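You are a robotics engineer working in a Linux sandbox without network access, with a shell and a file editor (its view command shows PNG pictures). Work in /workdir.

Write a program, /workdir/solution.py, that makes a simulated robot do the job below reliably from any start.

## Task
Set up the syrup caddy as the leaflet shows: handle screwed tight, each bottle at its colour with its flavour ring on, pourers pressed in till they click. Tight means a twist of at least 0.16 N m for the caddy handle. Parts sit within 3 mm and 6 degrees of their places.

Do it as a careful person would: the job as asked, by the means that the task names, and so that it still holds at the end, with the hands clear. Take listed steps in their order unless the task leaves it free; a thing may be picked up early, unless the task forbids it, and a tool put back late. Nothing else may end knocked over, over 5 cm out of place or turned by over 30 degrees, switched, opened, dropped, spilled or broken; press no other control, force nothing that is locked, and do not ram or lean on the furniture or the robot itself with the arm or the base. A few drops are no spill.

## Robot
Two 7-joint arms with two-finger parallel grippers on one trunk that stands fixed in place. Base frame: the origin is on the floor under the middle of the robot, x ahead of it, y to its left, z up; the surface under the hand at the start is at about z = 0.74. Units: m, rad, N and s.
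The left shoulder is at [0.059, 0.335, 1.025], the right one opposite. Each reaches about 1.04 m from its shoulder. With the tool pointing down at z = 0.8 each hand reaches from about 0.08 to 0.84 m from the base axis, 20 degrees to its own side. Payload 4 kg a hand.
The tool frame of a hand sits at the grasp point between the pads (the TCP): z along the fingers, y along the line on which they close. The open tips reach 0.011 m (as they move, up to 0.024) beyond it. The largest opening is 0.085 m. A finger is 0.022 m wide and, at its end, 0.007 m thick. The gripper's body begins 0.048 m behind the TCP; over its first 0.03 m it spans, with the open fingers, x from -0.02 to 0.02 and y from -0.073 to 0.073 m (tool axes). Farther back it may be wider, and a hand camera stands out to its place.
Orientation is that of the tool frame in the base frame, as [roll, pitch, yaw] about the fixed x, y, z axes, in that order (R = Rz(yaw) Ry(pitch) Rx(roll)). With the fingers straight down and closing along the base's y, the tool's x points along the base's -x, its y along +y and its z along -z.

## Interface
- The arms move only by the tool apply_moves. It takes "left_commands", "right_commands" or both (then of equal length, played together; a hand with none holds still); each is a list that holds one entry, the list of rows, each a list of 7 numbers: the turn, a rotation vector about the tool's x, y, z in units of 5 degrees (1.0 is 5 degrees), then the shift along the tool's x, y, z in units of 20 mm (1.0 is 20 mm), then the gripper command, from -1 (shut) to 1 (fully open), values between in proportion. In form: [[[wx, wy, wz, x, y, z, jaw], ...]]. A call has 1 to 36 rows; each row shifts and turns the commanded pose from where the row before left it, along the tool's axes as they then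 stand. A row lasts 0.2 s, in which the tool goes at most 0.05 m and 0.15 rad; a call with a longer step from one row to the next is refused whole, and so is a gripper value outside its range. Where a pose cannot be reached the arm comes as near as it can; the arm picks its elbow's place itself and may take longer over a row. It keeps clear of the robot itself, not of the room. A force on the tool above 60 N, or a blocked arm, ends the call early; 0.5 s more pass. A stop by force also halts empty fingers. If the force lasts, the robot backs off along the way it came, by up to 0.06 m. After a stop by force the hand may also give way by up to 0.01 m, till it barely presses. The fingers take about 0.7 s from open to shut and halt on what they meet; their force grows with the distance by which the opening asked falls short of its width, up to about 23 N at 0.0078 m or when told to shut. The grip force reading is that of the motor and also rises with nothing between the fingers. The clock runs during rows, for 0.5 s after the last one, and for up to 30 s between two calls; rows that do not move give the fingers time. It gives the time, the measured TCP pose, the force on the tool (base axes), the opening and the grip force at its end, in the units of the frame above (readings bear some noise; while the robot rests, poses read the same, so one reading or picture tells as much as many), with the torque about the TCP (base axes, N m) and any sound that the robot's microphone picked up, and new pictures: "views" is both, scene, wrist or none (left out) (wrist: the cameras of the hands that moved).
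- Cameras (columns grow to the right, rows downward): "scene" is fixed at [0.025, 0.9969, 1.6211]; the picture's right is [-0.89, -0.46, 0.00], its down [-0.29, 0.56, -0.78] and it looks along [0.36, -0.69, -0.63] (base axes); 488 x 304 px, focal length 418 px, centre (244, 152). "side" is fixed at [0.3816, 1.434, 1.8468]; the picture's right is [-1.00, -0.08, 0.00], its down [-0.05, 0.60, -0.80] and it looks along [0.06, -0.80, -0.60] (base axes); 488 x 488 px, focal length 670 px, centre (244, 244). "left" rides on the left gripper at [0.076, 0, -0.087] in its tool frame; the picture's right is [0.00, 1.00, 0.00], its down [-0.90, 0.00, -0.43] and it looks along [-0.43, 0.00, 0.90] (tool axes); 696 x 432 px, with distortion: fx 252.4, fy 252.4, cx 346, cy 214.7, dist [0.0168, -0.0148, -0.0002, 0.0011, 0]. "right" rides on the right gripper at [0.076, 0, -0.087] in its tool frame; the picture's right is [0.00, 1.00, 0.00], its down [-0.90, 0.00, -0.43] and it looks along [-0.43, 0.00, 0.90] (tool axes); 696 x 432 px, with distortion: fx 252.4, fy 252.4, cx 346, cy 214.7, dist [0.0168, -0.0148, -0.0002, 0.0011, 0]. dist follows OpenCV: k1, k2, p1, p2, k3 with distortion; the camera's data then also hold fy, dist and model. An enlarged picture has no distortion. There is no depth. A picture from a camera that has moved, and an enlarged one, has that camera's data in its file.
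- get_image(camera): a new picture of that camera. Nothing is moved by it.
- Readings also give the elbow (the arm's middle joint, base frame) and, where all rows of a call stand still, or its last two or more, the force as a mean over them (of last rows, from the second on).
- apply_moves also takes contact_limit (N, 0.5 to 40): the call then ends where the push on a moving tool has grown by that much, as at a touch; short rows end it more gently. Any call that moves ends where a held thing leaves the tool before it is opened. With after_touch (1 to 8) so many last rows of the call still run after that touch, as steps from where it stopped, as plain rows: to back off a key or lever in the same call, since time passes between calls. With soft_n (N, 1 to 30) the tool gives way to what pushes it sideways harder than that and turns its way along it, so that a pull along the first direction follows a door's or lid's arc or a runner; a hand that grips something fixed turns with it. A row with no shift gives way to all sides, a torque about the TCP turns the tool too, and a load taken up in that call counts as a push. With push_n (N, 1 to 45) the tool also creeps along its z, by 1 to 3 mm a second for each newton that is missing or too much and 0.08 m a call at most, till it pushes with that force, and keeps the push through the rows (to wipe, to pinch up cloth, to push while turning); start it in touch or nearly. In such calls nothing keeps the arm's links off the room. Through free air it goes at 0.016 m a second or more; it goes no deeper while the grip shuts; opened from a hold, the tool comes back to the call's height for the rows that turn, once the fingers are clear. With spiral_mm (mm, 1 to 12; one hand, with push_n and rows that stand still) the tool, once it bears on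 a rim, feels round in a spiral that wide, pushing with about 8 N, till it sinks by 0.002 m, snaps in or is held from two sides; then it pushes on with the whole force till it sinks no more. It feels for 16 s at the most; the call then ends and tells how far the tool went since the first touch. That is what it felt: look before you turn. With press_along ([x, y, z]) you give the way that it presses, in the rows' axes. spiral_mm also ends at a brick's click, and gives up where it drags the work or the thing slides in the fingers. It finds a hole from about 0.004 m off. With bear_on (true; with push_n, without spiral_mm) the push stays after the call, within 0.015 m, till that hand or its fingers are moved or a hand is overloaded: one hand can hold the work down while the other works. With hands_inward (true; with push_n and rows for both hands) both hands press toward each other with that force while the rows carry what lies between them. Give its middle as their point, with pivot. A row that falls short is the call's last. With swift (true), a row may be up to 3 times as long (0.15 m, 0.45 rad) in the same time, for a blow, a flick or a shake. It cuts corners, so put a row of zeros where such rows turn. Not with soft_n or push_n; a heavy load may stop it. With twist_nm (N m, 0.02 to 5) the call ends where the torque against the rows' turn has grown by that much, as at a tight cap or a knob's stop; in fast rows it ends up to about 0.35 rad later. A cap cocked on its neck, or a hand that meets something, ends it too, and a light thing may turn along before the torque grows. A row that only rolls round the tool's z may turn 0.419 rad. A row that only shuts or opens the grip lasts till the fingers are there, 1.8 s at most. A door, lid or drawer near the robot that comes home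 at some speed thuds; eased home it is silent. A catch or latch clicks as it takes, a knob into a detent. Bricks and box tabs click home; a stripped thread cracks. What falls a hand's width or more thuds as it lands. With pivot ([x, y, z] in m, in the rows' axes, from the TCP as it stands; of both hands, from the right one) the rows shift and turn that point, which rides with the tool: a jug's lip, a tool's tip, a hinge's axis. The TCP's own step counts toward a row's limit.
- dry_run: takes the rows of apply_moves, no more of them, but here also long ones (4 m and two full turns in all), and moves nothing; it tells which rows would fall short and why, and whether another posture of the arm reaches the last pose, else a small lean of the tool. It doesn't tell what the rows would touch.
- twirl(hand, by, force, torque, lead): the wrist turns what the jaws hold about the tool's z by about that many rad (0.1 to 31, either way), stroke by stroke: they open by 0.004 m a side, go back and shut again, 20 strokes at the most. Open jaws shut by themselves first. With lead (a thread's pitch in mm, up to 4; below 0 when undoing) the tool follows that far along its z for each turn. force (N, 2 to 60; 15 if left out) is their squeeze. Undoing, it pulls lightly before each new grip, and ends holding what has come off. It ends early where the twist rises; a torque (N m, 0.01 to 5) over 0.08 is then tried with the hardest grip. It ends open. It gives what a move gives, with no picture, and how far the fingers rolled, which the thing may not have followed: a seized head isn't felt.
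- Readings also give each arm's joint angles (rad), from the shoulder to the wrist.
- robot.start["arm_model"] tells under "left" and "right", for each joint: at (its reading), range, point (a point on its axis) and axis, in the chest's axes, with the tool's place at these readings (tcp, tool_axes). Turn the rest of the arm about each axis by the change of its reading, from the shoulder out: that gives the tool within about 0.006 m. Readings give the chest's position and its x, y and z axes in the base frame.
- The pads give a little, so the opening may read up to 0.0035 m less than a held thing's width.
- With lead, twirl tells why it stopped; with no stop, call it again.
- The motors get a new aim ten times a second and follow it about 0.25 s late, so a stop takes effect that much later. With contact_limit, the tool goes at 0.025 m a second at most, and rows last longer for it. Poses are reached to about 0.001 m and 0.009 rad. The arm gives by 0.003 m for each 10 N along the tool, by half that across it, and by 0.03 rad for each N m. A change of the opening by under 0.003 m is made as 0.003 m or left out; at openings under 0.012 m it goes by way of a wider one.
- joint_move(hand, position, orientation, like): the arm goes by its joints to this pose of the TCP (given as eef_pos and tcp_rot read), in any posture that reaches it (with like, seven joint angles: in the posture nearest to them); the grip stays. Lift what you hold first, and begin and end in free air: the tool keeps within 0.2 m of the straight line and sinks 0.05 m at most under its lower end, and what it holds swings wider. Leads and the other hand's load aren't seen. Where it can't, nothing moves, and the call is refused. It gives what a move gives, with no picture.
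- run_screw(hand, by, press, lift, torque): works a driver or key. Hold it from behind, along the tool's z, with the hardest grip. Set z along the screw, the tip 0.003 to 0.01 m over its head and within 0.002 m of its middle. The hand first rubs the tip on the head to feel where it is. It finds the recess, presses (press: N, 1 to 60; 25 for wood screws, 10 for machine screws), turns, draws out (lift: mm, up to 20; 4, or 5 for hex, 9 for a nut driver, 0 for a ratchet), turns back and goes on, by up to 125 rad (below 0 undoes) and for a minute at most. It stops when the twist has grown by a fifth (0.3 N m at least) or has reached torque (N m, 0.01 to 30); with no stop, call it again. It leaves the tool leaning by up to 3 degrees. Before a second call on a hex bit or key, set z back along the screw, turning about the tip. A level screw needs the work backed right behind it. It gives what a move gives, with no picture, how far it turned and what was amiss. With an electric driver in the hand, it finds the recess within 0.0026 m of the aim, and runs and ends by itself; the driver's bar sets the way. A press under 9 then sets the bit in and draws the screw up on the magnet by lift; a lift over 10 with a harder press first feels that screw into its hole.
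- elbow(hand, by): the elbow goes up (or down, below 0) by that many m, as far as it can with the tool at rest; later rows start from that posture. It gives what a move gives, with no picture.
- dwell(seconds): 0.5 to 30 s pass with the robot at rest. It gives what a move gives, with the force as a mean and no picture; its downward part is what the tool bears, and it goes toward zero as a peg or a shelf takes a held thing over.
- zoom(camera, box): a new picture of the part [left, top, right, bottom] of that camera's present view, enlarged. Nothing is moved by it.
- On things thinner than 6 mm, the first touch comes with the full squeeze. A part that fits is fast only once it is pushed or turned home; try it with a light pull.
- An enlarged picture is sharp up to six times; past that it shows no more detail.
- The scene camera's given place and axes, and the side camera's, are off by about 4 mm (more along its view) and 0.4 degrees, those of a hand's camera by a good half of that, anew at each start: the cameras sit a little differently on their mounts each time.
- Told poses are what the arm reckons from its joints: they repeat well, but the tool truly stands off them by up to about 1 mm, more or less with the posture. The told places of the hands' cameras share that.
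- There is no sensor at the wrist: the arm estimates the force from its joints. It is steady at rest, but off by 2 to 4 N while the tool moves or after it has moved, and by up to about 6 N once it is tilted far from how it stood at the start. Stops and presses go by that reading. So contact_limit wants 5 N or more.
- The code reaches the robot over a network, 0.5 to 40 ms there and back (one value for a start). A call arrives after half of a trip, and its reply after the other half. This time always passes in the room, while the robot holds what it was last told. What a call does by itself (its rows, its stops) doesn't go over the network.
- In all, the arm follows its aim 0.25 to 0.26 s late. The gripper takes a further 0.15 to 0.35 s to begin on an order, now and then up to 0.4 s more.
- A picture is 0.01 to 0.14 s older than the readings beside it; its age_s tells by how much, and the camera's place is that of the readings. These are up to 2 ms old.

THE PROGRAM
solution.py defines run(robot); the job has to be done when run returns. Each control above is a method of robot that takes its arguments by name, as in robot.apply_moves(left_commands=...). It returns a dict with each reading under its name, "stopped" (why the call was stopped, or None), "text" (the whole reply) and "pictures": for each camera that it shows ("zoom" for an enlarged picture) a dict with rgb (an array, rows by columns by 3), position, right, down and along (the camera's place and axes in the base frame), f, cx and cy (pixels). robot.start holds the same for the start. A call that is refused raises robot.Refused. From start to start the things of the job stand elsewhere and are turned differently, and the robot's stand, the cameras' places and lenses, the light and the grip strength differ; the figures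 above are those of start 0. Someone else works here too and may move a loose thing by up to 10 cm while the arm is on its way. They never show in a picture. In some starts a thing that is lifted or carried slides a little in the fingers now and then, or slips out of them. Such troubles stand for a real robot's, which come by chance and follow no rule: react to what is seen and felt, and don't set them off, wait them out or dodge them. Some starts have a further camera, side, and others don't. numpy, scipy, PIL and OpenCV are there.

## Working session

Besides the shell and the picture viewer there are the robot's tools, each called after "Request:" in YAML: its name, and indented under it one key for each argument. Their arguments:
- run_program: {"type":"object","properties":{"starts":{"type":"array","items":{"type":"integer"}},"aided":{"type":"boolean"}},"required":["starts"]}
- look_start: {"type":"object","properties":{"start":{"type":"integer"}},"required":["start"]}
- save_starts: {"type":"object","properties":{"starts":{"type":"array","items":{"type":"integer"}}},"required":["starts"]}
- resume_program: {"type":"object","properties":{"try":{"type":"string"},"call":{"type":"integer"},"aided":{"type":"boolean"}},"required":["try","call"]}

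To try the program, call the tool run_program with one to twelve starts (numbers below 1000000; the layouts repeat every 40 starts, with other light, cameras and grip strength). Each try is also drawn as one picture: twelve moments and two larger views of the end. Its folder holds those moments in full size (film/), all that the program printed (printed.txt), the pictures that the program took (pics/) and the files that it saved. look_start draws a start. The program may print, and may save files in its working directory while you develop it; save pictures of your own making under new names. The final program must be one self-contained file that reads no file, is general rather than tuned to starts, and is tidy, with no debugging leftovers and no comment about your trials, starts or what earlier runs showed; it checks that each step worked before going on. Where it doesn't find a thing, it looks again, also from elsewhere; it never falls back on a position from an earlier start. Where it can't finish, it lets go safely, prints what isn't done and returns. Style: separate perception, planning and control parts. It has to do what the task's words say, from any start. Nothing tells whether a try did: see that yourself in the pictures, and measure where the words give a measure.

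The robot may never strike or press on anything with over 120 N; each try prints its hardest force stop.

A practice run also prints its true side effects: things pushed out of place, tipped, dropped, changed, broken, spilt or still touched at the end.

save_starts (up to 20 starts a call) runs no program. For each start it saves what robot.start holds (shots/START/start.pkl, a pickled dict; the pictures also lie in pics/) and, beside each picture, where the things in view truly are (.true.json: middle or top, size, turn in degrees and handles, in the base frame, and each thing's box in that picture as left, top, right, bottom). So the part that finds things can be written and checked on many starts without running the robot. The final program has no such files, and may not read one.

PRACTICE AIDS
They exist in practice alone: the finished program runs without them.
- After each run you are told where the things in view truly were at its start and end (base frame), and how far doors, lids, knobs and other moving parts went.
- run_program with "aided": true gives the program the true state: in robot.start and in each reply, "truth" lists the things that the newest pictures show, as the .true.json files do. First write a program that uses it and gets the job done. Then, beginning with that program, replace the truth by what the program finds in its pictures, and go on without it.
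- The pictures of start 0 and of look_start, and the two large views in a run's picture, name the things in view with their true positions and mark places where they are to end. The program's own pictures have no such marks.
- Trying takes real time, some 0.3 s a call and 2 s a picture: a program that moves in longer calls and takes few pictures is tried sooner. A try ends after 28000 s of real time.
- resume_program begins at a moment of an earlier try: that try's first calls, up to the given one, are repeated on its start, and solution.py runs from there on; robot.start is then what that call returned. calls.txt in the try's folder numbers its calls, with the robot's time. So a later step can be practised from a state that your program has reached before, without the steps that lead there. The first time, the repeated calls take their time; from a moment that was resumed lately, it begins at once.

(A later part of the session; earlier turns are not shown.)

Request:
run_program:
  starts: [120,125,126,127,130,134,139,140,145,146,157,154]
  aided: true

```text
start 120: the program ran to its end; ended at 1043 s after 466 calls; force stops 0; side effects: none; picture: runs/033_start120/film.png
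truly, at the start (base frame, m): grape syrup bottle middle [0.651, 0.172, 0.762], turned 4.0 degrees; grape flavour ring middle [0.445, -0.107, 0.747], turned 112.0 degrees; mint syrup bottle middle [0.438, 0.458, 0.798], turned 122.0 degrees; mint flavour ring middle [0.545, -0.282, 0.755], turned 24.0 degrees; lemon syrup bottle middle [0.621, 0.437, 0.809], turned -84.0 degrees; lemon flavour ring middle [0.543, -0.072, 0.758], turned 85.0 degrees; cherry syrup bottle middle [0.489, 0.294, 0.809], turned 33.0 degrees; cherry flavour ring middle [0.515, -0.209, 0.758], turned 96.0 degrees; caddy handle middle [0.57, 0.366, 0.831], turned -84.0 degrees; pourer middle [0.684, -0.075, 0.776], turned -61.0 degrees; pourer middle [0.63, -0.141, 0.788], turned -90.0 degrees; pourer middle [0.63, -0.195, 0.788], turned -90.0 degrees; pourer middle [0.664, -0.253, 0.787], turned 171.0 degrees; pourer board middle [0.575, -0.168, 0.754], turned -90.0 degrees; bottle board middle [0.57, 0.366, 0.752], turned -84.0 degrees; syrup caddy middle [0.53, 0.1, 0.762], turned -90.0 degrees
truly, at the end (base frame, m): grape syrup bottle middle [0.538, 0.196, 0.818], turned 65.0 degrees; grape flavour ring middle [0.538, 0.196, 0.85], turned 172.0 degrees; mint syrup bottle middle [0.538, 0.141, 0.818], turned 161.0 degrees; mint flavour ring middle [0.538, 0.141, 0.85], turned -157.0 degrees; lemon syrup bottle middle [0.538, 0.06, 0.818], turned -93.0 degrees; lemon flavour ring middle [0.538, 0.06, 0.85], turned 124.0 degrees; cherry syrup bottle middle [0.537, 0.004, 0.818], turned -27.0 degrees; cherry flavour ring middle [0.537, 0.005, 0.85], turned 123.0 degrees; caddy handle middle [0.538, 0.1, 0.84], turned -134.0 degrees; pourer middle [0.537, 0.004, 0.895], turned -89.0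 degrees; pourer middle [0.538, 0.141, 0.895], turned -90.0 degrees; pourer middle [0.538, 0.06, 0.895], turned -90.0 degrees; pourer middle [0.538, 0.196, 0.895], turned -91.0 degrees; bottle board middle [0.57, 0.366, 0.752], turned -84.0 degrees; pourer board middle [0.576, -0.168, 0.754], turned -90.0 degrees; syrup caddy middle [0.531, 0.1, 0.762], turned -90.0 degrees
The caddy is set up.

start 125: the program ran to its end; ended at 1164 s after 488 calls; force stops 0; side effects: none; picture: runs/033_start125/film.png
truly, at the start (base frame, m): grape syrup bottle middle [0.724, 0.304, 0.809], turned 149.0 degrees; grape flavour ring middle [0.557, -0.137, 0.758], turned -88.0 degrees; mint syrup bottle middle [0.487, 0.47, 0.798], turned 114.0 degrees; mint flavour ring middle [0.632, -0.21, 0.758], turned 110.0 degrees; lemon syrup bottle middle [0.69, 0.455, 0.809], turned -89.0 degrees; lemon flavour ring middle [0.605, -0.082, 0.758], turned -88.0 degrees; cherry syrup bottle middle [0.455, 0.322, 0.762], turned -90.0 degrees; cherry flavour ring middle [0.491, -0.168, 0.747], turned -125.0 degrees; caddy handle middle [0.633, 0.388, 0.831], turned -89.0 degrees; pourer middle [0.716, -0.065, 0.787], turned 41.0 degrees; pourer middle [0.737, -0.118, 0.776], turned -33.0 degrees; pourer middle [0.685, -0.187, 0.788], turned -88.0 degrees; pourer middle [0.669, -0.332, 0.776], turned -145.0 degrees; pourer board middle [0.629, -0.162, 0.754], turned -88.0 degrees; syrup caddy middle [0.58, 0.1, 0.762], turned -90.0 degrees; bottle board middle [0.633, 0.388, 0.752], turned -89.0 degrees
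truly, at the end (base frame, m): grape syrup bottle middle [0.584, 0.197, 0.818], turned 102.0 degrees; grape flavour ring middle [0.584, 0.197, 0.85], turned -78.0 degrees; mint syrup bottle middle [0.583, 0.142, 0.818], turned -131.0 degrees; mint flavour ring middle [0.583, 0.142, 0.85], turned 78.0 degrees; lemon syrup bottle middle [0.582, 0.061, 0.818], turned -149.0 degrees; lemon flavour ring middle [0.583, 0.061, 0.85], turned -92.0 degrees; cherry syrup bottle middle [0.582, 0.005, 0.818], turned 176.0 degrees; cherry flavour ring middle [0.582, 0.005, 0.85], turned -92.0 degrees; caddy handle middle [0.583, 0.101, 0.84], turned -145.0 degrees; pourer middle [0.584, 0.197, 0.895], turned -91.0 degrees; pourer middle [0.582, 0.005, 0.895], turned -90.0 degrees; pourer middle [0.582, 0.061, 0.895], turned -91.0 degrees; pourer middle [0.583, 0.142, 0.895], turned -90.0 degrees; bottle board middle [0.633, 0.388, 0.752], turned -89.0 degrees
The caddy is set up.

start 126: the program ran to its end; ended at 1097 s after 465 calls; force stops 0; side effects: none; picture: runs/033_start126/film.png
truly, at the start (base frame, m): grape syrup bottle middle [0.667, 0.227, 0.809], turned -84.0 degrees; grape flavour ring middle [0.476, -0.291, 0.747], turned 115.0 degrees; mint syrup bottle middle [0.51, 0.296, 0.809], turned -56.0 degrees; mint flavour ring middle [0.603, -0.412, 0.758], turned -90.0 degrees; lemon syrup bottle middle [0.663, 0.317, 0.809], turned -89.0 degrees; lemon flavour ring middle [0.604, -0.25, 0.758], turned -90.0 degrees; cherry syrup bottle middle [0.521, 0.187, 0.809], turned -175.0 degrees; cherry flavour ring middle [0.584, -0.324, 0.758], turned -102.0 degrees; caddy handle middle [0.607, 0.25, 0.831], turned -89.0 degrees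; pourer middle [0.681, -0.251, 0.788], turned -90.0 degrees; pourer middle [0.681, -0.305, 0.788], turned -90.0 degrees; pourer middle [0.705, -0.351, 0.787], turned 8.0 degrees; pourer middle [0.621, -0.474, 0.776], turned -22.0 degrees; pourer board middle [0.626, -0.332, 0.754], turned -90.0 degrees; bottle board middle [0.607, 0.25, 0.752], turned -89.0 degrees; syrup caddy middle [0.58, -0.05, 0.762], turned -90.0 degrees
truly, at the end (base frame, m): grape syrup bottle middle [0.587, 0.047, 0.818], turned -113.0 degrees; grape flavour ring middle [0.587, 0.047, 0.85], turned 111.0 degrees; mint syrup bottle middle [0.587, -0.01, 0.818], turned -62.0 degrees; mint flavour ring middle [0.587, -0.01, 0.85], turned -73.0 degrees; lemon syrup bottle middle [0.586, -0.09, 0.818], turned -134.0 degrees; lemon flavour ring middle [0.586, -0.091, 0.85], turned -50.0 degrees; cherry syrup bottle middle [0.587, -0.145, 0.818], turned 126.0 degrees; cherry flavour ring middle [0.587, -0.145, 0.85], turned -92.0 degrees; caddy handle middle [0.587, -0.05, 0.84], turned -87.0 degrees; pourer middle [0.587, 0.047, 0.895], turned -90.0 degrees; pourer middle [0.586, -0.09, 0.895], turned -91.0 degrees; pourer middle [0.587, -0.145, 0.895], turned -91.0 degrees; pourer middle [0.587, -0.01, 0.895], turned -89.0 degrees; cocktail napkin middle [0.405, 0.598, 0.755], its own corners [[0.382, 0.62, 0.744], [0.371, 0.72, 0.741], [0.394, 0.536, 0.773], [0.487, 0.552, 0.74]], 32% lying open; pourer board middle [0.626, -0.332, 0.754], turned -90.0 degrees; bottle board middle [0.607, 0.25, 0.752], turned -89.0 degrees
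The caddy is set up.

start 127: the program ran to its end; ended at 1111 s after 462 calls; force stops 0; side effects: none; picture: runs/033_start127/film.png
truly, at the start (base frame, m): grape syrup bottle middle [0.662, 0.351, 0.809], turned -71.0 degrees; grape flavour ring middle [0.485, -0.142, 0.758], turned 81.0 degrees; mint syrup bottle middle [0.401, 0.416, 0.762], turned 90.0 degrees; mint flavour ring middle [0.52, -0.303, 0.758], turned -128.0 degrees; lemon syrup bottle middle [0.633, 0.44, 0.809], turned -89.0 degrees; lemon flavour ring middle [0.546, -0.122, 0.758], turned -92.0 degrees; cherry syrup bottle middle [0.432, 0.309, 0.798], turned -83.0 degrees; cherry flavour ring middle [0.492, -0.229, 0.758], turned -92.0 degrees; caddy handle middle [0.576, 0.372, 0.831], turned -89.0 degrees; pourer middle [0.606, -0.102, 0.787], turned -171.0 degrees; pourer middle [0.715, -0.154, 0.776], turned -48.0 degrees; pourer middle [0.619, -0.233, 0.788], turned -92.0 degrees; pourer middle [0.67, -0.295, 0.776], turned 104.0 degrees; syrup caddy middle [0.53, 0.1, 0.762], turned -90.0 degrees; pourer board middle [0.565, -0.204, 0.754], turned -92.0 degrees; bottle board middle [0.576, 0.372, 0.752], turned -89.0 degrees
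truly, at the end (base frame, m): grape syrup bottle middle [0.539, 0.197, 0.818], turned -70.0 degrees; grape flavour ring middle [0.539, 0.197, 0.85], turned 120.0 degrees; mint syrup bottle middle [0.539, 0.141, 0.818], turned -76.0 degrees; mint flavour ring middle [0.539, 0.141, 0.85], turned -151.0 degrees; lemon syrup bottle middle [0.537, 0.06, 0.818], turned -135.0 degrees; lemon flavour ring middle [0.537, 0.061, 0.85], turned -73.0 degrees; cherry syrup bottle middle [0.536, 0.004, 0.818], turned -110.0 degrees; cherry flavour ring middle [0.536, 0.004, 0.85], turned -103.0 degrees; caddy handle middle [0.538, 0.101, 0.84], turned -147.0 degrees; pourer middle [0.539, 0.141, 0.895], turned -92.0 degrees; pourer middle [0.536, 0.004, 0.895], turned -91.0 degrees; pourer middle [0.537, 0.06, 0.895], turned -92.0 degrees; pourer middle [0.539, 0.197, 0.895], turned -90.0 degrees; bottle board middle [0.576, 0.372, 0.752], turned -89.0 degrees; pourer board middle [0.565, -0.204, 0.754], turned -92.0 degrees; syrup caddy middle [0.531, 0.101, 0.762], turned -91.0 degrees
The caddy is set up.

start 130: the program ran to its end; ended at 1103 s after 465 calls; force stops 0; side effects: none; picture: runs/033_start130/film.png
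truly, at the start (base frame, m): grape syrup bottle middle [0.633, 0.169, 0.809], turned 1.0 degrees; grape flavour ring middle [0.523, -0.243, 0.758], turned 147.0 degrees; mint syrup bottle middle [0.524, 0.41, 0.798], turned -50.0 degrees; mint flavour ring middle [0.59, -0.418, 0.747], turned -161.0 degrees; lemon syrup bottle middle [0.615, 0.319, 0.809], turned -91.0 degrees; lemon flavour ring middle [0.589, -0.187, 0.758], turned 3.0 degrees; cherry syrup bottle middle [0.462, 0.184, 0.809], turned -16.0 degrees; cherry flavour ring middle [0.462, -0.312, 0.755], turned -152.0 degrees; caddy handle middle [0.556, 0.255, 0.831], turned -91.0 degrees; pourer middle [0.737, -0.238, 0.75], turned -63.0 degrees; pourer middle [0.626, -0.236, 0.788], turned -91.0 degrees; pourer middle [0.699, -0.325, 0.776], turned 13.0 degrees; pourer middle [0.664, -0.384, 0.776], turned 110.0 degrees; syrup caddy middle [0.53, 0.0, 0.762], turned -90.0 degrees; pourer board middle [0.571, -0.263, 0.754], turned -91.0 degrees; bottle board middle [0.556, 0.255, 0.752], turned -91.0 degrees
truly, at the end (base frame, m): grape syrup bottle middle [0.537, 0.097, 0.818], turned 2.0 degrees; grape flavour ring middle [0.537, 0.097, 0.85], turned 120.0 degrees; mint syrup bottle middle [0.537, 0.041, 0.818], turned -104.0 degrees; mint flavour ring middle [0.537, 0.041, 0.85], turned -102.0 degrees; lemon syrup bottle middle [0.537, -0.039, 0.818], turned -126.0 degrees; lemon flavour ring middle [0.536, -0.039, 0.85], turned -55.0 degrees; cherry syrup bottle middle [0.538, -0.095, 0.818], turned -74.0 degrees; cherry flavour ring middle [0.538, -0.095, 0.85], turned 78.0 degrees; caddy handle middle [0.537, 0.001, 0.84], turned -136.0 degrees; pourer middle [0.538, -0.095, 0.895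], turned -89.0 degrees; pourer middle [0.537, 0.041, 0.895], turned -90.0 degrees; pourer middle [0.537, 0.097, 0.895], turned -90.0 degrees; pourer middle [0.537, -0.039, 0.895], turned -89.0 degrees; bottle board middle [0.556, 0.255, 0.752], turned -91.0 degrees; pourer board middle [0.571, -0.263, 0.754], turned -91.0 degrees; cocktail napkin middle [0.355, 0.648, 0.755], its own corners [[0.332, 0.67, 0.744], [0.321, 0.77, 0.741], [0.344, 0.586, 0.773], [0.437, 0.602, 0.74]], 32% lying open
The caddy is set up.

start 134: the program ran to its end; ended at 1040 s after 441 calls; force stops 0; side effects: none; picture: runs/033_start134/film.png
truly, at the start (base frame, m): grape syrup bottle middle [0.677, 0.124, 0.798], turned -92.0 degrees; grape flavour ring middle [0.41, -0.246, 0.747], turned -124.0 degrees; mint syrup bottle middle [0.431, 0.284, 0.798], turned -14.0 degrees; mint flavour ring middle [0.577, -0.4, 0.756], turned 70.0 degrees; lemon syrup bottle middle [0.633, 0.334, 0.809], turned -90.0 degrees; lemon flavour ring middle [0.552, -0.195, 0.758], turned -34.0 degrees; cherry syrup bottle middle [0.559, 0.172, 0.809], turned 166.0 degrees; cherry flavour ring middle [0.453, -0.362, 0.747], turned -130.0 degrees; caddy handle middle [0.575, 0.268, 0.831], turned -90.0 degrees; pourer middle [0.621, -0.193, 0.787], turned 151.0 degrees; pourer middle [0.64, -0.266, 0.788], turned -94.0 degrees; pourer middle [0.637, -0.32, 0.788], turned -94.0 degrees; pourer middle [0.66, -0.397, 0.787], turned 154.0 degrees; syrup caddy middle [0.53, 0.0, 0.762], turned -90.0 degrees; pourer board middle [0.584, -0.289, 0.754], turned -94.0 degrees; bottle board middle [0.575, 0.268, 0.752], turned -90.0 degrees
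truly, at the end (base frame, m): grape syrup bottle middle [0.537, 0.096, 0.818], turned -97.0 degrees; grape flavour ring middle [0.537, 0.096, 0.85], turned 167.0 degrees; mint syrup bottle middle [0.537, 0.04, 0.818], turned -13.0 degrees; mint flavour ring middle [0.537, 0.04, 0.85], turned 92.0 degrees; lemon syrup bottle middle [0.537, -0.04, 0.818], turned -133.0 degrees; lemon flavour ring middle [0.537, -0.04, 0.85], turned -4.0 degrees; cherry syrup bottle middle [0.537, -0.096, 0.818], turned 116.0 degrees; cherry flavour ring middle [0.537, -0.096, 0.85], turned -92.0 degrees; caddy handle middle [0.537, 0.0, 0.84], turned -97.0 degrees; pourer middle [0.537, 0.04, 0.895], turned -91.0 degrees; pourer middle [0.537, 0.096, 0.895], turned -90.0 degrees; pourer middle [0.537, -0.04, 0.895], turned -89.0 degrees; pourer middle [0.537, -0.096, 0.895], turned -91.0 degrees; bottle board middle [0.575, 0.268, 0.752], turned -90.0 degrees; pourer board middle [0.585, -0.289, 0.754], turned -94.0 degrees; cocktail napkin middle [0.355, 0.648, 0.755], its own corners [[0.332, 0.67, 0.744], [0.321, 0.77, 0.741], [0.344, 0.586, 0.773], [0.437, 0.602, 0.74]], 32% lying open
The caddy is set up.

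start 139: the program ran to its end; ended at 1069 s after 469 calls; force stops 0; side effects: none; picture: runs/033_start139/film.png
truly, at the start (base frame, m): grape syrup bottle middle [0.684, 0.215, 0.798], turned -91.0 degrees; grape flavour ring middle [0.46, -0.131, 0.758], turned 155.0 degrees; mint syrup bottle middle [0.52, 0.422, 0.809], turned 164.0 degrees; mint flavour ring middle [0.55, -0.261, 0.758], turned -84.0 degrees; lemon syrup bottle middle [0.61, 0.427, 0.809], turned -90.0 degrees; lemon flavour ring middle [0.533, -0.1, 0.758], turned -84.0 degrees; cherry syrup bottle middle [0.535, 0.288, 0.809], turned -52.0 degrees; cherry flavour ring middle [0.44, -0.249, 0.747], turned -113.0 degrees; caddy handle middle [0.551, 0.361, 0.831], turned -90.0 degrees; pourer middle [0.61, -0.092, 0.788], turned -84.0 degrees; pourer middle [0.615, -0.145, 0.788], turned -84.0 degrees; pourer middle [0.621, -0.199, 0.788], turned -84.0 degrees; pourer middle [0.61, -0.266, 0.788], turned -34.0 degrees; pourer board middle [0.564, -0.178, 0.754], turned -84.0 degrees; syrup caddy middle [0.53, 0.1, 0.762], turned -90.0 degrees; bottle board middle [0.551, 0.361, 0.752], turned -90.0 degrees
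truly, at the end (base frame, m): grape syrup bottle middle [0.536, 0.196, 0.818], turned -74.0 degrees; grape flavour ring middle [0.536, 0.196, 0.85], turned -145.0 degrees; mint syrup bottle middle [0.536, 0.141, 0.818], turned -101.0 degrees; mint flavour ring middle [0.536, 0.141, 0.85], turned -129.0 degrees; lemon syrup bottle middle [0.536, 0.06, 0.818], turned -129.0 degrees; lemon flavour ring middle [0.536, 0.06, 0.85], turned -89.0 degrees; cherry syrup bottle middle [0.536, 0.005, 0.818], turned -104.0 degrees; cherry flavour ring middle [0.536, 0.005, 0.85], turned -145.0 degrees; caddy handle middle [0.536, 0.1, 0.84], turned -89.0 degrees; pourer middle [0.536, 0.141, 0.895], turned -90.0 degrees; pourer middle [0.536, 0.196, 0.895], turned -91.0 degrees; pourer middle [0.536, 0.005, 0.895], turned -89.0 degrees; pourer middle [0.536, 0.06, 0.895], turned -89.0 degrees; bottle board middle [0.551, 0.361, 0.752], turned -90.0 degrees; pourer board middle [0.564, -0.178, 0.754], turned -84.0 degrees; syrup caddy middle [0.529, 0.1, 0.762], turned -90.0 degrees
The caddy is set up.

start 140: the program ran to its end; ended at 1202 s after 496 calls; force stops 0; side effects: none; picture: runs/033_start140/film.png
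truly, at the start (base frame, m): grape syrup bottle middle [0.751, 0.249, 0.809], turned -19.0 degrees; grape flavour ring middle [0.609, -0.274, 0.758], turned -102.0 degrees; mint syrup bottle middle [0.548, 0.368, 0.798], turned -72.0 degrees; mint flavour ring middle [0.597, -0.408, 0.756], turned -138.0 degrees; lemon syrup bottle middle [0.733, 0.334, 0.809], turned -96.0 degrees; lemon flavour ring middle [0.65, -0.211, 0.758], turned -137.0 degrees; cherry syrup bottle middle [0.492, 0.219, 0.762], turned 81.0 degrees; cherry flavour ring middle [0.555, -0.327, 0.758], turned 73.0 degrees; caddy handle middle [0.668, 0.275, 0.831], turned -96.0 degrees; pourer middle [0.742, -0.138, 0.776], turned -76.0 degrees; pourer middle [0.745, -0.307, 0.787], turned -176.0 degrees; pourer middle [0.824, -0.302, 0.776], turned 81.0 degrees; pourer middle [0.809, -0.366, 0.776], turned -18.0 degrees; syrup caddy middle [0.63, 0.0, 0.762], turned -90.0 degrees; pourer board middle [0.647, -0.307, 0.754], turned -106.0 degrees; bottle board middle [0.668, 0.275, 0.752], turned -96.0 degrees
truly, at the end (base frame, m): grape syrup bottle middle [0.637, 0.097, 0.818], turned -4.0 degrees; grape flavour ring middle [0.637, 0.097, 0.85], turned -108.0 degrees; mint syrup bottle middle [0.637, 0.041, 0.818], turned -76.0 degrees; mint flavour ring middle [0.637, 0.041, 0.85], turned -95.0 degrees; lemon syrup bottle middle [0.637, -0.039, 0.818], turned -161.0 degrees; lemon flavour ring middle [0.637, -0.039, 0.85], turned -71.0 degrees; cherry syrup bottle middle [0.637, -0.096, 0.818], turned 13.0 degrees; cherry flavour ring middle [0.637, -0.096, 0.85], turned 77.0 degrees; caddy handle middle [0.637, 0.001, 0.84], turned -125.0 degrees; pourer middle [0.637, 0.041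, 0.895], turned -89.0 degrees; pourer middle [0.637, -0.039, 0.895], turned -89.0 degrees; pourer middle [0.637, -0.096, 0.895], turned -90.0 degrees; pourer middle [0.637, 0.097, 0.895], turned -90.0 degrees; cocktail napkin middle [0.455, 0.648, 0.755], its own corners [[0.432, 0.67, 0.744], [0.421, 0.77, 0.741], [0.444, 0.586, 0.773], [0.537, 0.602, 0.74]], 32% lying open; pourer board middle [0.647, -0.307, 0.754], turned -106.0 degrees; bottle board middle [0.668, 0.275, 0.752], turned -96.0 degrees
Setback: the lemon ring is no longer where it was
The caddy is set up.

start 145: the program ran to its end; ended at 1043 s after 451 calls; force stops 0; side effects: none; picture: runs/033_start145/film.png
truly, at the start (base frame, m): grape syrup bottle middle [0.652, 0.293, 0.809], turned -160.0 degrees; grape flavour ring middle [0.491, -0.117, 0.758], turned -23.0 degrees; mint syrup bottle middle [0.522, 0.528, 0.798], turned 30.0 degrees; mint flavour ring middle [0.532, -0.31, 0.747], turned -74.0 degrees; lemon syrup bottle middle [0.617, 0.435, 0.809], turned -91.0 degrees; lemon flavour ring middle [0.579, -0.087, 0.758], turned 89.0 degrees; cherry syrup bottle middle [0.427, 0.331, 0.798], turned 145.0 degrees; cherry flavour ring middle [0.503, -0.195, 0.758], turned -90.0 degrees; caddy handle middle [0.558, 0.371, 0.831], turned -91.0 degrees; pourer middle [0.651, -0.043, 0.776], turned -42.0 degrees; pourer middle [0.63, -0.141, 0.788], turned -90.0 degrees; pourer middle [0.656, -0.202, 0.787], turned -168.0 degrees; pourer middle [0.701, -0.254, 0.776], turned -114.0 degrees; pourer board middle [0.575, -0.168, 0.754], turned -90.0 degrees; syrup caddy middle [0.53, 0.1, 0.762], turned -90.0 degrees; bottle board middle [0.558, 0.371,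 0.752], turned -91.0 degrees
truly, at the end (base frame, m): grape syrup bottle middle [0.537, 0.196, 0.818], turned 149.0 degrees; grape flavour ring middle [0.537, 0.195, 0.85], turned -39.0 degrees; mint syrup bottle middle [0.536, 0.141, 0.818], turned -30.0 degrees; mint flavour ring middle [0.536, 0.141, 0.85], turned -84.0 degrees; lemon syrup bottle middle [0.536, 0.06, 0.818], turned -135.0 degrees; lemon flavour ring middle [0.536, 0.06, 0.85], turned -135.0 degrees; cherry syrup bottle middle [0.535, 0.005, 0.818], turned 95.0 degrees; cherry flavour ring middle [0.535, 0.005, 0.85], turned -102.0 degrees; caddy handle middle [0.536, 0.1, 0.84], turned -80.0 degrees; pourer middle [0.536, 0.06, 0.895], turned -89.0 degrees; pourer middle [0.536, 0.141, 0.895], turned -90.0 degrees; pourer middle [0.537, 0.196, 0.895], turned -91.0 degrees; pourer middle [0.535, 0.005, 0.895], turned -90.0 degrees; bottle board middle [0.558, 0.371, 0.752], turned -91.0 degrees; pourer board middle [0.574, -0.168, 0.754], turned -90.0 degrees; syrup caddy middle [0.529, 0.101, 0.762], turned -90.0 degrees
The caddy is set up.

start 146: the program ran to its end; ended at 999 s after 426 calls; force stops 0; side effects: none; picture: runs/033_start146/film.png
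truly, at the start (base frame, m): grape syrup bottle middle [0.702, 0.23, 0.809], turned -169.0 degrees; grape flavour ring middle [0.48, -0.156, 0.747], turned -141.0 degrees; mint syrup bottle middle [0.488, 0.402, 0.798], turned 12.0 degrees; mint flavour ring middle [0.624, -0.303, 0.758], turned -77.0 degrees; lemon syrup bottle middle [0.683, 0.384, 0.809], turned -90.0 degrees; lemon flavour ring middle [0.603, -0.137, 0.758], turned -90.0 degrees; cherry syrup bottle middle [0.496, 0.225, 0.798], turned 27.0 degrees; cherry flavour ring middle [0.58, -0.217, 0.758], turned 135.0 degrees; caddy handle middle [0.625, 0.318, 0.831], turned -90.0 degrees; pourer middle [0.658, -0.089, 0.776], turned -31.0 degrees; pourer middle [0.68, -0.191, 0.788], turned -90.0 degrees; pourer middle [0.68, -0.245, 0.788], turned -90.0 degrees; pourer middle [0.694, -0.339, 0.776], turned -120.0 degrees; pourer board middle [0.625, -0.218, 0.754], turned -90.0 degrees; syrup caddy middle [0.58, 0.05, 0.762], turned -90.0 degrees; bottle board middle [0.625, 0.318, 0.752], turned -90.0 degrees
truly, at the end (base frame, m): grape syrup bottle middle [0.588, 0.146, 0.818], turned -162.0 degrees; grape flavour ring middle [0.588, 0.146, 0.85], turned -108.0 degrees; mint syrup bottle middle [0.586, 0.09, 0.818], turned 82.0 degrees; mint flavour ring middle [0.586, 0.09, 0.85], turned -84.0 degrees; lemon syrup bottle middle [0.586, 0.01, 0.818], turned -91.0 degrees; lemon flavour ring middle [0.586, 0.01, 0.85], turned -60.0 degrees; cherry syrup bottle middle [0.586, -0.046, 0.818], turned -13.0 degrees; cherry flavour ring middle [0.586, -0.046, 0.85], turned 132.0 degrees; caddy handle middle [0.587, 0.05, 0.84], turned -91.0 degrees; pourer middle [0.586, 0.09, 0.895], turned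 -90.0 degrees; pourer middle [0.586, 0.01, 0.895], turned -90.0 degrees; pourer middle [0.588, 0.146, 0.895], turned -90.0 degrees; pourer middle [0.586, -0.046, 0.895], turned -90.0 degrees; bottle board middle [0.625, 0.318, 0.752], turned -90.0 degrees; pourer board middle [0.625, -0.218, 0.754], turned -90.0 degrees; cocktail napkin middle [0.405, 0.698, 0.755], its own corners [[0.382, 0.72, 0.744], [0.371, 0.82, 0.741], [0.394, 0.636, 0.773], [0.487, 0.652, 0.74]], 32% lying open
The caddy is set up.

start 157: the program ran to its end; ended at 1261 s after 570 calls; force stops 0; side effects: none; picture: runs/033_start157/film.png
truly, at the start (base frame, m): grape syrup bottle middle [0.624, 0.247, 0.809], turned -76.0 degrees; grape flavour ring middle [0.53, -0.169, 0.754], turned -99.0 degrees; mint syrup bottle middle [0.421, 0.357, 0.762], turned 94.0 degrees; mint flavour ring middle [0.599, -0.277, 0.758], turned -9.0 degrees; lemon syrup bottle middle [0.654, 0.381, 0.809], turned -88.0 degrees; lemon flavour ring middle [0.619, -0.144, 0.758], turned -88.0 degrees; cherry syrup bottle middle [0.556, 0.258, 0.809], turned -180.0 degrees; cherry flavour ring middle [0.498, -0.251, 0.747], turned -86.0 degrees; caddy handle middle [0.598, 0.313, 0.831], turned -88.0 degrees; pourer middle [0.673, -0.143, 0.787], turned -72.0 degrees; pourer middle [0.733, -0.186, 0.787], turned -25.0 degrees; pourer middle [0.807, -0.245, 0.755], turned 94.0 degrees; pourer middle [0.654, -0.375, 0.776], turned -39.0 degrees; syrup caddy middle [0.58, 0.05, 0.762], turned -90.0 degrees; bottle board middle [0.598, 0.313, 0.752], turned -88.0 degrees; syrup caddy leaflet middle [0.882, 0.084, 0.873], turned -90.0 degrees
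truly, at the end (base frame, m): grape syrup bottle middle [0.587, 0.147, 0.818], turned -94.0 degrees; grape flavour ring middle [0.586, 0.147, 0.85], turned -35.0 degrees; mint syrup bottle middle [0.585, 0.092, 0.818], turned -1.0 degrees; mint flavour ring middle [0.585, 0.091, 0.85], turned -18.0 degrees; lemon syrup bottle middle [0.585, 0.01, 0.818], turned -126.0 degrees; lemon flavour ring middle [0.585, 0.01, 0.85], turned -61.0 degrees; cherry syrup bottle middle [0.584, -0.044, 0.818], turned -95.0 degrees; cherry flavour ring middle [0.584, -0.045, 0.85], turned 39.0 degrees; caddy handle middle [0.585, 0.051, 0.84], turned -94.0 degrees; pourer middle [0.585, 0.01, 0.895], turned -90.0 degrees; pourer middle [0.587, 0.147, 0.895], turned -90.0 degrees; pourer middle [0.584, -0.044, 0.895], turned -89.0 degrees; pourer middle [0.585, 0.092, 0.895], turned -89.0 degrees; bottle board middle [0.598, 0.313, 0.752], turned -88.0 degrees; cocktail napkin middle [0.405, 0.698, 0.755], its own corners [[0.382, 0.72, 0.744], [0.371, 0.82, 0.741], [0.394, 0.636, 0.773], [0.487, 0.652, 0.74]], 32% lying open; pourer board middle [0.643, -0.224, 0.754], turned -88.0 degrees
Setback: the mint bottle slipped out of the fingers
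The caddy is set up.

start 154: the program ran to its end; ended at 1269 s after 536 calls; force stops 0; side effects: none; picture: runs/033_start154/film.png
truly, at the start (base frame, m): grape syrup bottle middle [0.681, 0.241, 0.762], turned -176.0 degrees; grape flavour ring middle [0.544, -0.084, 0.758], turned -87.0 degrees; mint syrup bottle middle [0.447, 0.504, 0.762], turned -91.0 degrees; mint flavour ring middle [0.613, -0.295, 0.747], turned 154.0 degrees; lemon syrup bottle middle [0.683, 0.484, 0.809], turned -90.0 degrees; lemon flavour ring middle [0.591, -0.028, 0.758], turned -87.0 degrees; cherry syrup bottle middle [0.489, 0.317, 0.798], turned -48.0 degrees; cherry flavour ring middle [0.523, -0.151, 0.758], turned 32.0 degrees; caddy handle middle [0.625, 0.418, 0.831], turned -90.0 degrees; pourer middle [0.711, -0.029, 0.787], turned -159.0 degrees; pourer middle [0.728, -0.108, 0.776], turned -144.0 degrees; pourer middle [0.643, -0.202, 0.787], turned 153.0 degrees; pourer middle [0.756, -0.253, 0.776], turned 109.0 degrees; syrup caddy middle [0.58, 0.15, 0.762], turned -90.0 degrees; pourer board middle [0.617, -0.108, 0.754], turned -87.0 degrees; bottle board middle [0.625, 0.418, 0.752], turned -90.0 degrees
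truly, at the end (base frame, m): grape syrup bottle middle [0.588, 0.246, 0.818], turned 97.0 degrees; grape flavour ring middle [0.588, 0.246, 0.85], turned -38.0 degrees; mint syrup bottle middle [0.588, 0.191, 0.818], turned 106.0 degrees; mint flavour ring middle [0.588, 0.191, 0.85], turned 132.0 degrees; lemon syrup bottle middle [0.588, 0.11, 0.818], turned -92.0 degrees; lemon flavour ring middle [0.588, 0.11, 0.85], turned -90.0 degrees; cherry syrup bottle middle [0.587, 0.054, 0.818], turned -98.0 degrees; cherry flavour ring middle [0.587, 0.054, 0.85], turned 61.0 degrees; caddy handle middle [0.588, 0.15, 0.84], turned -143.0 degrees; pourer middle [0.588, 0.11, 0.895], turned -91.0 degrees; pourer middle [0.588, 0.246, 0.895], turned -90.0 degrees; pourer middle [0.588, 0.191, 0.895], turned -92.0 degrees; pourer middle [0.587, 0.054, 0.895], turned -89.0 degrees; bottle board middle [0.625, 0.418, 0.752], turned -90.0 degrees; syrup caddy middle [0.581, 0.15, 0.762], turned -90.0 degrees
Setback: the grape bottle is no longer where it was
Setback: the hand was held up on its way
The caddy is set up.
```

```bash
cd /workdir; grep -n -B16 -A24 "TROUBLE" runs/033_start157/log.txt | cut -c1-240 | head -70; echo ------; grep -n -B14 -A10 "held up" runs/033_start154/log.txt | cut -c1-240
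```

```text
72- 307.5 #72    = followed handle/bro m0.70 [0.5837 0.0516 0.84  ] t0 h0 ERR[-1.3  0.6 -0. ] t0 y-4 d[-2.2  0.8  0. ] 
73- 307.5 #72    = _shows_seated True 
74- 307.5 #72   > _advance =================== bottle mint
75- 323.9 #77    = _close_look mint bottle bottle/min m0.80 [0.4205 0.3559 0.7624] t90 h-176 ERR[-0.5 -1.1  0.4] t90 y184 
76- 323.9 #77    = transfer NONE 
77- 323.9 #77    = transfer right h0.056 at [0.414 0.354 0.771] lean 46 cam-0.7 out [0.012 0.    0.058] -> TABLE [0.44  0.081 0.74 ] (1.2s)
78- 323.9 #77    > pick mint bottle
79- 336.5 #79     = route 3 legs 
80- 345.9 #83     . apply r {'contact_limit': 9} [0.4138 0.3542 0.8181] F [0.8, -0.6, 1.2] Tz 0.16 w 0.056 0.0 
81- 345.9 #84     = followed bottle/min m0.65 [0.4157 0.3562 0.7624] t90 h-177 ERR[-5.3 -0.8  0.4] t90 y184 d[-4.8  0.  -0.1] 
82- 349.2 #86     . apply r {'contact_limit': 7} [0.4098 0.3542 0.7711] F [-0.6, -0.2, -0.3] Tz 0.17 w 0.056 0.0 
83- 353.3 #89     = fit_held bottle/min m0.61 [0.4163 0.3563 0.8107] t90 h-176 ERR[-5.7 -0.7  0.7] t90 y184 d[-0.1  0.   0. ] 0.1deg 
84- 353.3 #89    > put 
85- 353.3 #89     = placing right h0.056 at [0.438 0.072 0.805] lean 45 cam+0.7 out [0.    0.    0.022] 
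86- 354.6 #90     = route 2 legs 
87- 358.4 #91     REFUSED joint_move {'hand': 'right', 'position': [0.43826702262189376, 0.07226768420357642, 0.8265392711482985], 'like': [0.5036095117163034, 0.7179189412372257, -0.006688931938519215, 2.0688587194140022, 1.248733760026773
88: 358.4 #91     !! TROUBLE in travel joint_move was refused: it found no way there; nothing moved
89- 362.5 #94     = fit_held bottle/min m0.53 [0.4394 0.0813 0.8205] t0 h90 ERR[-1.6 -0.7  4.5] t0 y77 d[ 0.6 -0.1 -0.1] 0.2deg 
90- 363.7 #95     . apply r {'contact_limit': 9} [0.4393 0.0718 0.8186] F [1.1, -0.3, -3.0] Tz 0.61 w 0.0441 35.0 
91- 363.7 #96     = fit_held bottle/min m0.59 [0.441  0.0808 0.8125] t0 h90 ERR[-1.  -0.2  4.5] t0 y77 d[-0.1 -0.  -0. ] 0.1deg 
92- 364.9 #97     . apply r {'contact_limit': 7} [0.4384 0.0721 0.8097] F [0.5, -0.4, -3.1] Tz 0.5 w 0.0441 34.7 
93- 366.2 #98     . apply r {'contact_limit': 7} [0.4381 0.0722 0.8087] F [0.8, -0.5, -2.9] Tz 0.44 w 0.0441 34.8 stopped in row 4 (right hand): touch
94- 367.5 #99     . apply r {'contact_limit': 7} [0.4379 0.0722 0.8086] F [0.8, -0.1, -1.3] Tz 0.43 w 0.0441 34.6 stopped in row 3 (right hand): touch
95- 367.5 #99     = _lower 4.5 mm 
96- 370.3 #101  > _advance =================== bottle mint
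97- 386.9 #106   = _close_look mint bottle bottle/min m0.81 [0.4397 0.082  0.7981] t0 h90 ERR[-0.3  0.   0.1] t0 y77 
98- 386.9 #106   = transfer right h0.104 at [0.44  0.082 0.857] lean 0 cam-0.0 out [0.    0.    0.045] -> caddy [0.586 0.091 0.76 ] 
99- 386.9 #106   > pick mint bottle
100- 391.6 #109    . apply r {'contact_limit': 9} [0.4392 0.0824 0.8941] F [3.4, -0.9, -1.0] Tz 0.22 w 0.0364 0.0 
101- 391.6 #110    = followed bottle/min m0.80 [0.4383 0.0825 0.798 ] t0 h90 ERR[-1.7  0.5  0. ] t0 y77 d[-1.4  0.4 -0. ] 
102- 393.8 #111    . apply r {'contact_limit': 7} [0.4386 0.0828 0.8575] F [1.3, 0.4, -1.0] Tz 0.4 w 0.0364 0.0 
103- 396.1 #113    . apply r  [0.4385 0.0826 0.8949] F [0.5, -2.5, -2.0] Tz 0.16 w 0.0 25.4 stopped in row 4 (right hand): the held thing left the tool
104: 396.1 #113    !! TROUBLE in pick the mint bottle slipped out of the fingers
105- 396.1 #113  > make_safe 
106- 396.1 #113   > set_down 
107- 399.6 #115   . apply r {'contact_limit': 9} [0.4378 0.0826 0.9344] F [0.4, 1.1, -2.7] Tz 0.06 w 0.0119 0.0 
108- 399.6 #115   > set_down 
109- 399.6 #115  > _advance =================== bottle mint
110- 408.1 #119   = _close_look mint bottle bottle/min m0.80 [0.4401 0.0823 0.7982] t0 h-0 ERR[0.1 0.3 0.2] t0 y78 
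111- 408.1 #119   = transfer right h0.104 at [0.44  0.082 0.857] lean 0 cam-0.0 out [0.    0.    0.045] -> caddy [0.586 0.091 0.76 ] 
112- 408.1 #119   > pick mint bottle
113- 413.9 #122    . apply r {'contact_limit': 9} [0.4407 0.0823 0.8947] F [1.6, 1.7, 0.3] Tz 0.28 w 0.0367 0.1 
114- 413.9 #123    = followed bottle/min m0.80 [0.4381 0.0836 0.7981] t0 h-0 ERR[-1.9  1.6  0.1] t0 y78 d[-2.1  1.3 -0. ] 
115- 416.9 #125    . apply r {'contact_limit': 7} [0.4384 0.0835 0.8569] F [1.2, -0.6, -2.2] Tz 0.17 w 0.0367 0.0 
116- 419.4 #128    = fit_held bottle/min m0.84 [0.4375 0.0838 0.835 ] t0 h-0 ERR[-1.5  1.8 -0. ] t0 y78 d[ 0.4 -1.   0.1] 0.2deg 
117- 419.4 #128   > put 
118- 419.4 #128    = placing right h0.104 at [0.586 0.09  0.877] lean 0 cam+0.0 out [0.    0.021 0.056] 
119- 422.8 #130    = fit_held bottle/min m0.75 [0.5853 0.1119 0.8729] t0 h10 ERR[-1.7  0.9 -0.1] t0 y88 d[-0.4  0.3 -0.1] 0.1deg 
120- 422.8 #131    = followed caddy/lab m0.89 [0.5746 0.0524 0.7624] t0 h-1 ERR[-3.4  1.4  0.4] t0 y-1 d[-4.   1.5  0.4] 
121- 425.0 #132    . apply r {'contact_limit': 9} [0.5833 0.0921 0.9163] F [2.8, 1.6, -3.6] Tz -0.08 w 0.0248 34.2 
122- 425.0 #133    = fit_held bottle/min m0.79 [0.5824 0.0924 0.857 ] t0 h10 ERR[-1.6  1.4  0. ] t0 y89 d[ 0.3 -0.2  0.4] 0.0deg 
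123- 425.0 #134    = followed caddy/lab m0.91 [0.5747 0.0527 0.7626] t0 h-1 ERR[-3.3  1.7  0.6] t0 y-1 d[0.1 0.3 0.3] 
124- 426.6 #135    . apply r {'contact_limit': 7} [0.5835 0.0923 0.9074] F [1.5, -0.5, -0.1] Tz -0.04 w 0.0248 34.3 
125- 431.3 #136    . apply r {'contact_limit': 7} [0.5838 0.0926 0.8769] F [1.4, -0.9, -2.7] Tz -0.02 w 0.0248 34.6 stopped in row 21 (right hand): touch
126- 431.3 #136    = _lower -1.0 mm 
127- 433.8 #139   = followed bottle/min m0.81 [0.5829 0.093  0.8186] t0 h-1 ERR[-2.1  2.   0.6] t0 y89 d[ 0.4  0.3 -0. ] 
128- 433.8 #139   = _shows_seated True 
--
395-1117.3 #491    . apply r {'contact_limit': 9} [0.4125 0.0256 0.786 ] F [1.1, -0.4, -0.5] Tz 0.23 w 0.0245 35.3 
396-1117.3 #492    = fit_held pourer/bla m0.81 [0.3948 0.0237 0.7693] t89 h-180 ERR[-2.2  0.7  1.3] t91 y1 d[ 0.   0.  -0.2] 0.2deg 
397-1118.6 #493    . apply r {'contact_limit': 7} [0.4138 0.0255 0.7778] F [0.0, 0.9, -1.2] Tz 0.33 w 0.0245 34.9 
398-1120.4 #494    . apply r {'contact_limit': 7} [0.4143 0.0256 0.7728] F [0.3, -0.2, -0.9] Tz 0.42 w 0.0245 34.9 stopped in row 6 (right hand): touch
399-1120.4 #494    = _lower 1.3 mm 
400-1122.5 #496  > _advance =================== pourer cherry
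401-1130.8 #501   = _close_look pourer 2 pourer/bla m0.87 [0.3985 0.0221 0.7542] t90 h180 ERR[-0.5  0.1 -0.8] t90 y0 
402-1130.8 #501   = transfer right h0.022 at [0.404 0.022 0.769] lean 30 cam-0.5 out [0.   0.   0.04] -> caddy [ 0.582 -0.042  0.861] (2.4s)
403-1130.8 #501   > pick pourer 2
404-1137.4 #504    = followed pourer/bla m0.90 [0.3988 0.0224 0.7542] t90 h180 ERR[-0.2  0.4 -0.8] t90 y0 d[ 0.3  0.3 -0.1] 
405-1139.9 #505    . apply r {'contact_limit': 7} [0.4042 0.0226 0.7682] F [0.5, 0.1, -0.1] Tz 0.38 w 0.0416 0.0 
406-1142.5 #508    = fit_held pourer/bla m0.85 [0.3988 0.0217 0.7941] t90 h180 ERR[-0.2  0.7 -0.9] t90 y0 d[ 0.8  0.  -0.3] 0.9deg 
------
149- 524.0 #164   = transfer NONE 
150- 524.0 #164   = transfer left h0.056 at [0.684 0.219 0.773] lean 31 cam+0.5 out [0.    0.    0.056] -> TABLE [0.35  0.092 0.74 ] 
151- 524.0 #164   > pick grape bottle
152- 537.3 #167    . apply l {'contact_limit': 9} [0.6837 0.2196 0.8204] F [-1.4, 0.1, 0.9] Tz 0.17 w 0.056 0.0 
153- 537.3 #168    = followed bottle/gra m0.38 [0.6859 0.2116 0.7621] t91 h95 ERR[-2.1 29.6  0.1] t90 y95 d[ 1.8 -3.3 -0.1] 
154- 540.6 #170    . apply l {'contact_limit': 7} [0.6859 0.2157 0.7718] F [0.2, -0.2, 0.4] Tz 0.16 w 0.056 0.1 
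155- 543.7 #173    = fit_held bottle/gra m0.40 [0.6864 0.2114 0.8096] t91 h94 ERR[-1.6 30.4 -0.4] t90 y97 d[-0.5 -0.3  0.5] 0.1deg 
156- 543.7 #173   > put 
157- 543.7 #173    = placing left h0.056 at [0.348 0.081 0.802] lean 60 cam-0.9 out [0.    0.    0.022] 
158- 543.7 #173    = route 2 legs 
159- 552.9 #176    = fit_held bottle/gra m0.55 [0.353  0.0925 0.8201] t3 h80 ERR[ 0.  -0.5 22.1] t178 y168 d[ 7.2 -0.2  5.6] 1.6deg 
160- 554.3 #177    . apply l {'contact_limit': 9} [0.3509 0.0812 0.8324] F [1.7, 0.3, -0.6] Tz -0.12 w 0.044 42.6 stopped in row 1 (left hand): touch
161- 555.3 #178    . apply l {'contact_limit': 9} [0.3517 0.0817 0.8324] F [0.8, 0.3, -0.4] Tz -0.12 w 0.044 42.2 stopped in row 1 (left hand): touch
162- 556.0 #179    . apply l {'contact_limit': 14} [0.3496 0.0813 0.8322] F [0.8, -0.1, -3.1] Tz -0.05 w 0.044 42.9 
163: 556.0 #179    !! TROUBLE in slide the hand was held up on its way
164- 556.0 #179  > make_safe 
165- 558.3 #180   . apply l {'contact_limit': 9} [0.3504 0.0807 0.8728] F [1.3, -0.2, -3.1] Tz -0.08 w 0.044 42.7 
166- 558.3 #180   > set_down 
167- 558.3 #180    = placing left h0.056 at [0.433 0.114 0.811] lean 58 cam-0.9 out [0.    0.    0.022] 
168- 558.3 #180    > put 
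169- 558.3 #180     = placing left h0.056 at [0.434 0.113 0.811] lean 58 cam-0.9 out [0.    0.    0.022] 
170- 560.2 #182     = fit_held bottle/gra m0.55 [0.4404 0.1219 0.8202] t0 h60 ERR[ 0.4  0.9 21.2] t179 y147 d[-0.4  0.3  0.5] 0.2deg 
171- 561.7 #183     . apply l {'contact_limit': 9} [0.435  0.1127 0.8324] F [-0.5, 1.0, -0.9] Tz -0.39 w 0.044 42.6 stopped in row 1 (left hand): touch
172- 562.7 #184     . apply l {'contact_limit': 9} [0.434  0.1123 0.8323] F [0.9, 1.3, 0.3] Tz -0.21 w 0.044 43.1 stopped in row 1 (left hand): touch
173- 563.4 #185     . apply l {'contact_limit': 14} [0.435  0.1124 0.8327] F [0.0, 0.6, -2.4] Tz -0.28 w 0.044 42.4 
174: 563.4 #185     !! TROUBLE in slide the hand was held up on its way
175- 563.4 #185    = placing left h0.056 at [0.37  0.026 0.811] lean 58 cam-0.9 out [0.    0.    0.022] 
176- 563.4 #185    > put 
177- 563.4 #185     = placing left h0.056 at [0.376 0.021 0.811] lean 58 cam-0.9 out [0.    0.    0.022] 
178- 565.5 #187     = fit_held bottle/gra m0.58 [0.3798 0.0322 0.82  ] t0 h70 ERR[-0.2  1.2 22. ] t179 y157 d[-0.5 -0.2  0.6] 0.2deg 
179- 566.8 #188     . apply l {'contact_limit': 9} [0.3769 0.0213 0.8324] F [0.9, -0.7, -1.2] Tz -0.04 w 0.044 42.2 stopped in row 1 (left hand): touch
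180- 567.9 #189     . apply l {'contact_limit': 9} [0.3761 0.0209 0.8325] F [0.6, 0.1, -0.6] Tz -0.07 w 0.044 42.9 stopped in row 1 (left hand): touch
181- 568.6 #190     . apply l {'contact_limit': 14} [0.3757 0.022  0.8327] F [1.2, -0.9, -2.4] Tz 0.03 w 0.044 42.8 
182: 568.6 #190     !! TROUBLE in slide the hand was held up on its way
183- 568.6 #190    = placing left h0.056 at [0.344 0.172 0.811] lean 58 cam-0.8 out [0.    0.    0.022] 
184- 568.6 #190    > put 
185- 568.6 #190     = placing left h0.056 at [0.352 0.17  0.811] lean 58 cam-0.8 out [0.    0.    0.022] 
186- 568.6 #190     = route 2 legs 
187- 571.3 #193     = fit_held bottle/gra m0.57 [0.3501 0.1826 0.8204] t0 h100 ERR[ 0.1  1.6 21.4] t180 y187 d[-0.3 -0.5  0.5] 0.2deg 
188- 572.5 #194     . apply l {'contact_limit': 9} [0.352  0.1703 0.8324] F [1.5, -1.0, 0.8] Tz 0.19 w 0.044 42.4 stopped in row 1 (left hand): touch
189- 573.5 #195     . apply l {'contact_limit': 9} [0.3518 0.17   0.8324] F [1.3, -0.6, 0.6] Tz 0.16 w 0.044 42.5 stopped in row 1 (left hand): touch
190- 574.2 #196     . apply l {'contact_limit': 14} [0.3516 0.171  0.8328] F [1.3, -1.3, -1.5] Tz 0.26 w 0.044 43.1 
191: 574.2 #196     !! TROUBLE in slide the hand was held up on its way
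192- 574.2 #196    = placing NONE 
193- 574.2 #196    = placing NONE 
194- 574.2 #196    = placing left h0.056 at [0.326 0.059 0.774] lean 33 cam+0.5 out [0.    0.    0.022] 
195- 574.2 #196    > put 
196- 574.2 #196     = placing left h0.056 at [0.326 0.059 0.774] lean 33 cam+0.5 out [0.    0.    0.022] 
197- 574.2 #196     = route 2 legs 
198- 583.4 #199     = fit_held bottle/gra m0.59 [0.3389 0.0622 0.7844] t90 h180 ERR[-22.1   1.2  -1.6] t90 y179 d[-0.4 -0.7 -0.2] 0.2deg 
199- 584.5 #200     . apply l {'contact_limit': 9} [0.3261 0.0589 0.7878] F [0.0, -1.1, -2.3] Tz 0.03 w 0.044 42.6 
200- 584.5 #201     = fit_held bottle/gra m0.58 [0.3388 0.0626 0.776 ] t90 h-180 ERR[-22.2   1.6  -2. ] t90 y181 d[ 0.4 -0.6  0.4] 0.2deg 
201- 585.6 #202     . apply l {'contact_limit': 7} [0.3262 0.0575 0.7808] F [0.3, 0.3, -2.0] Tz -0.13 w 0.044 42.2 
```

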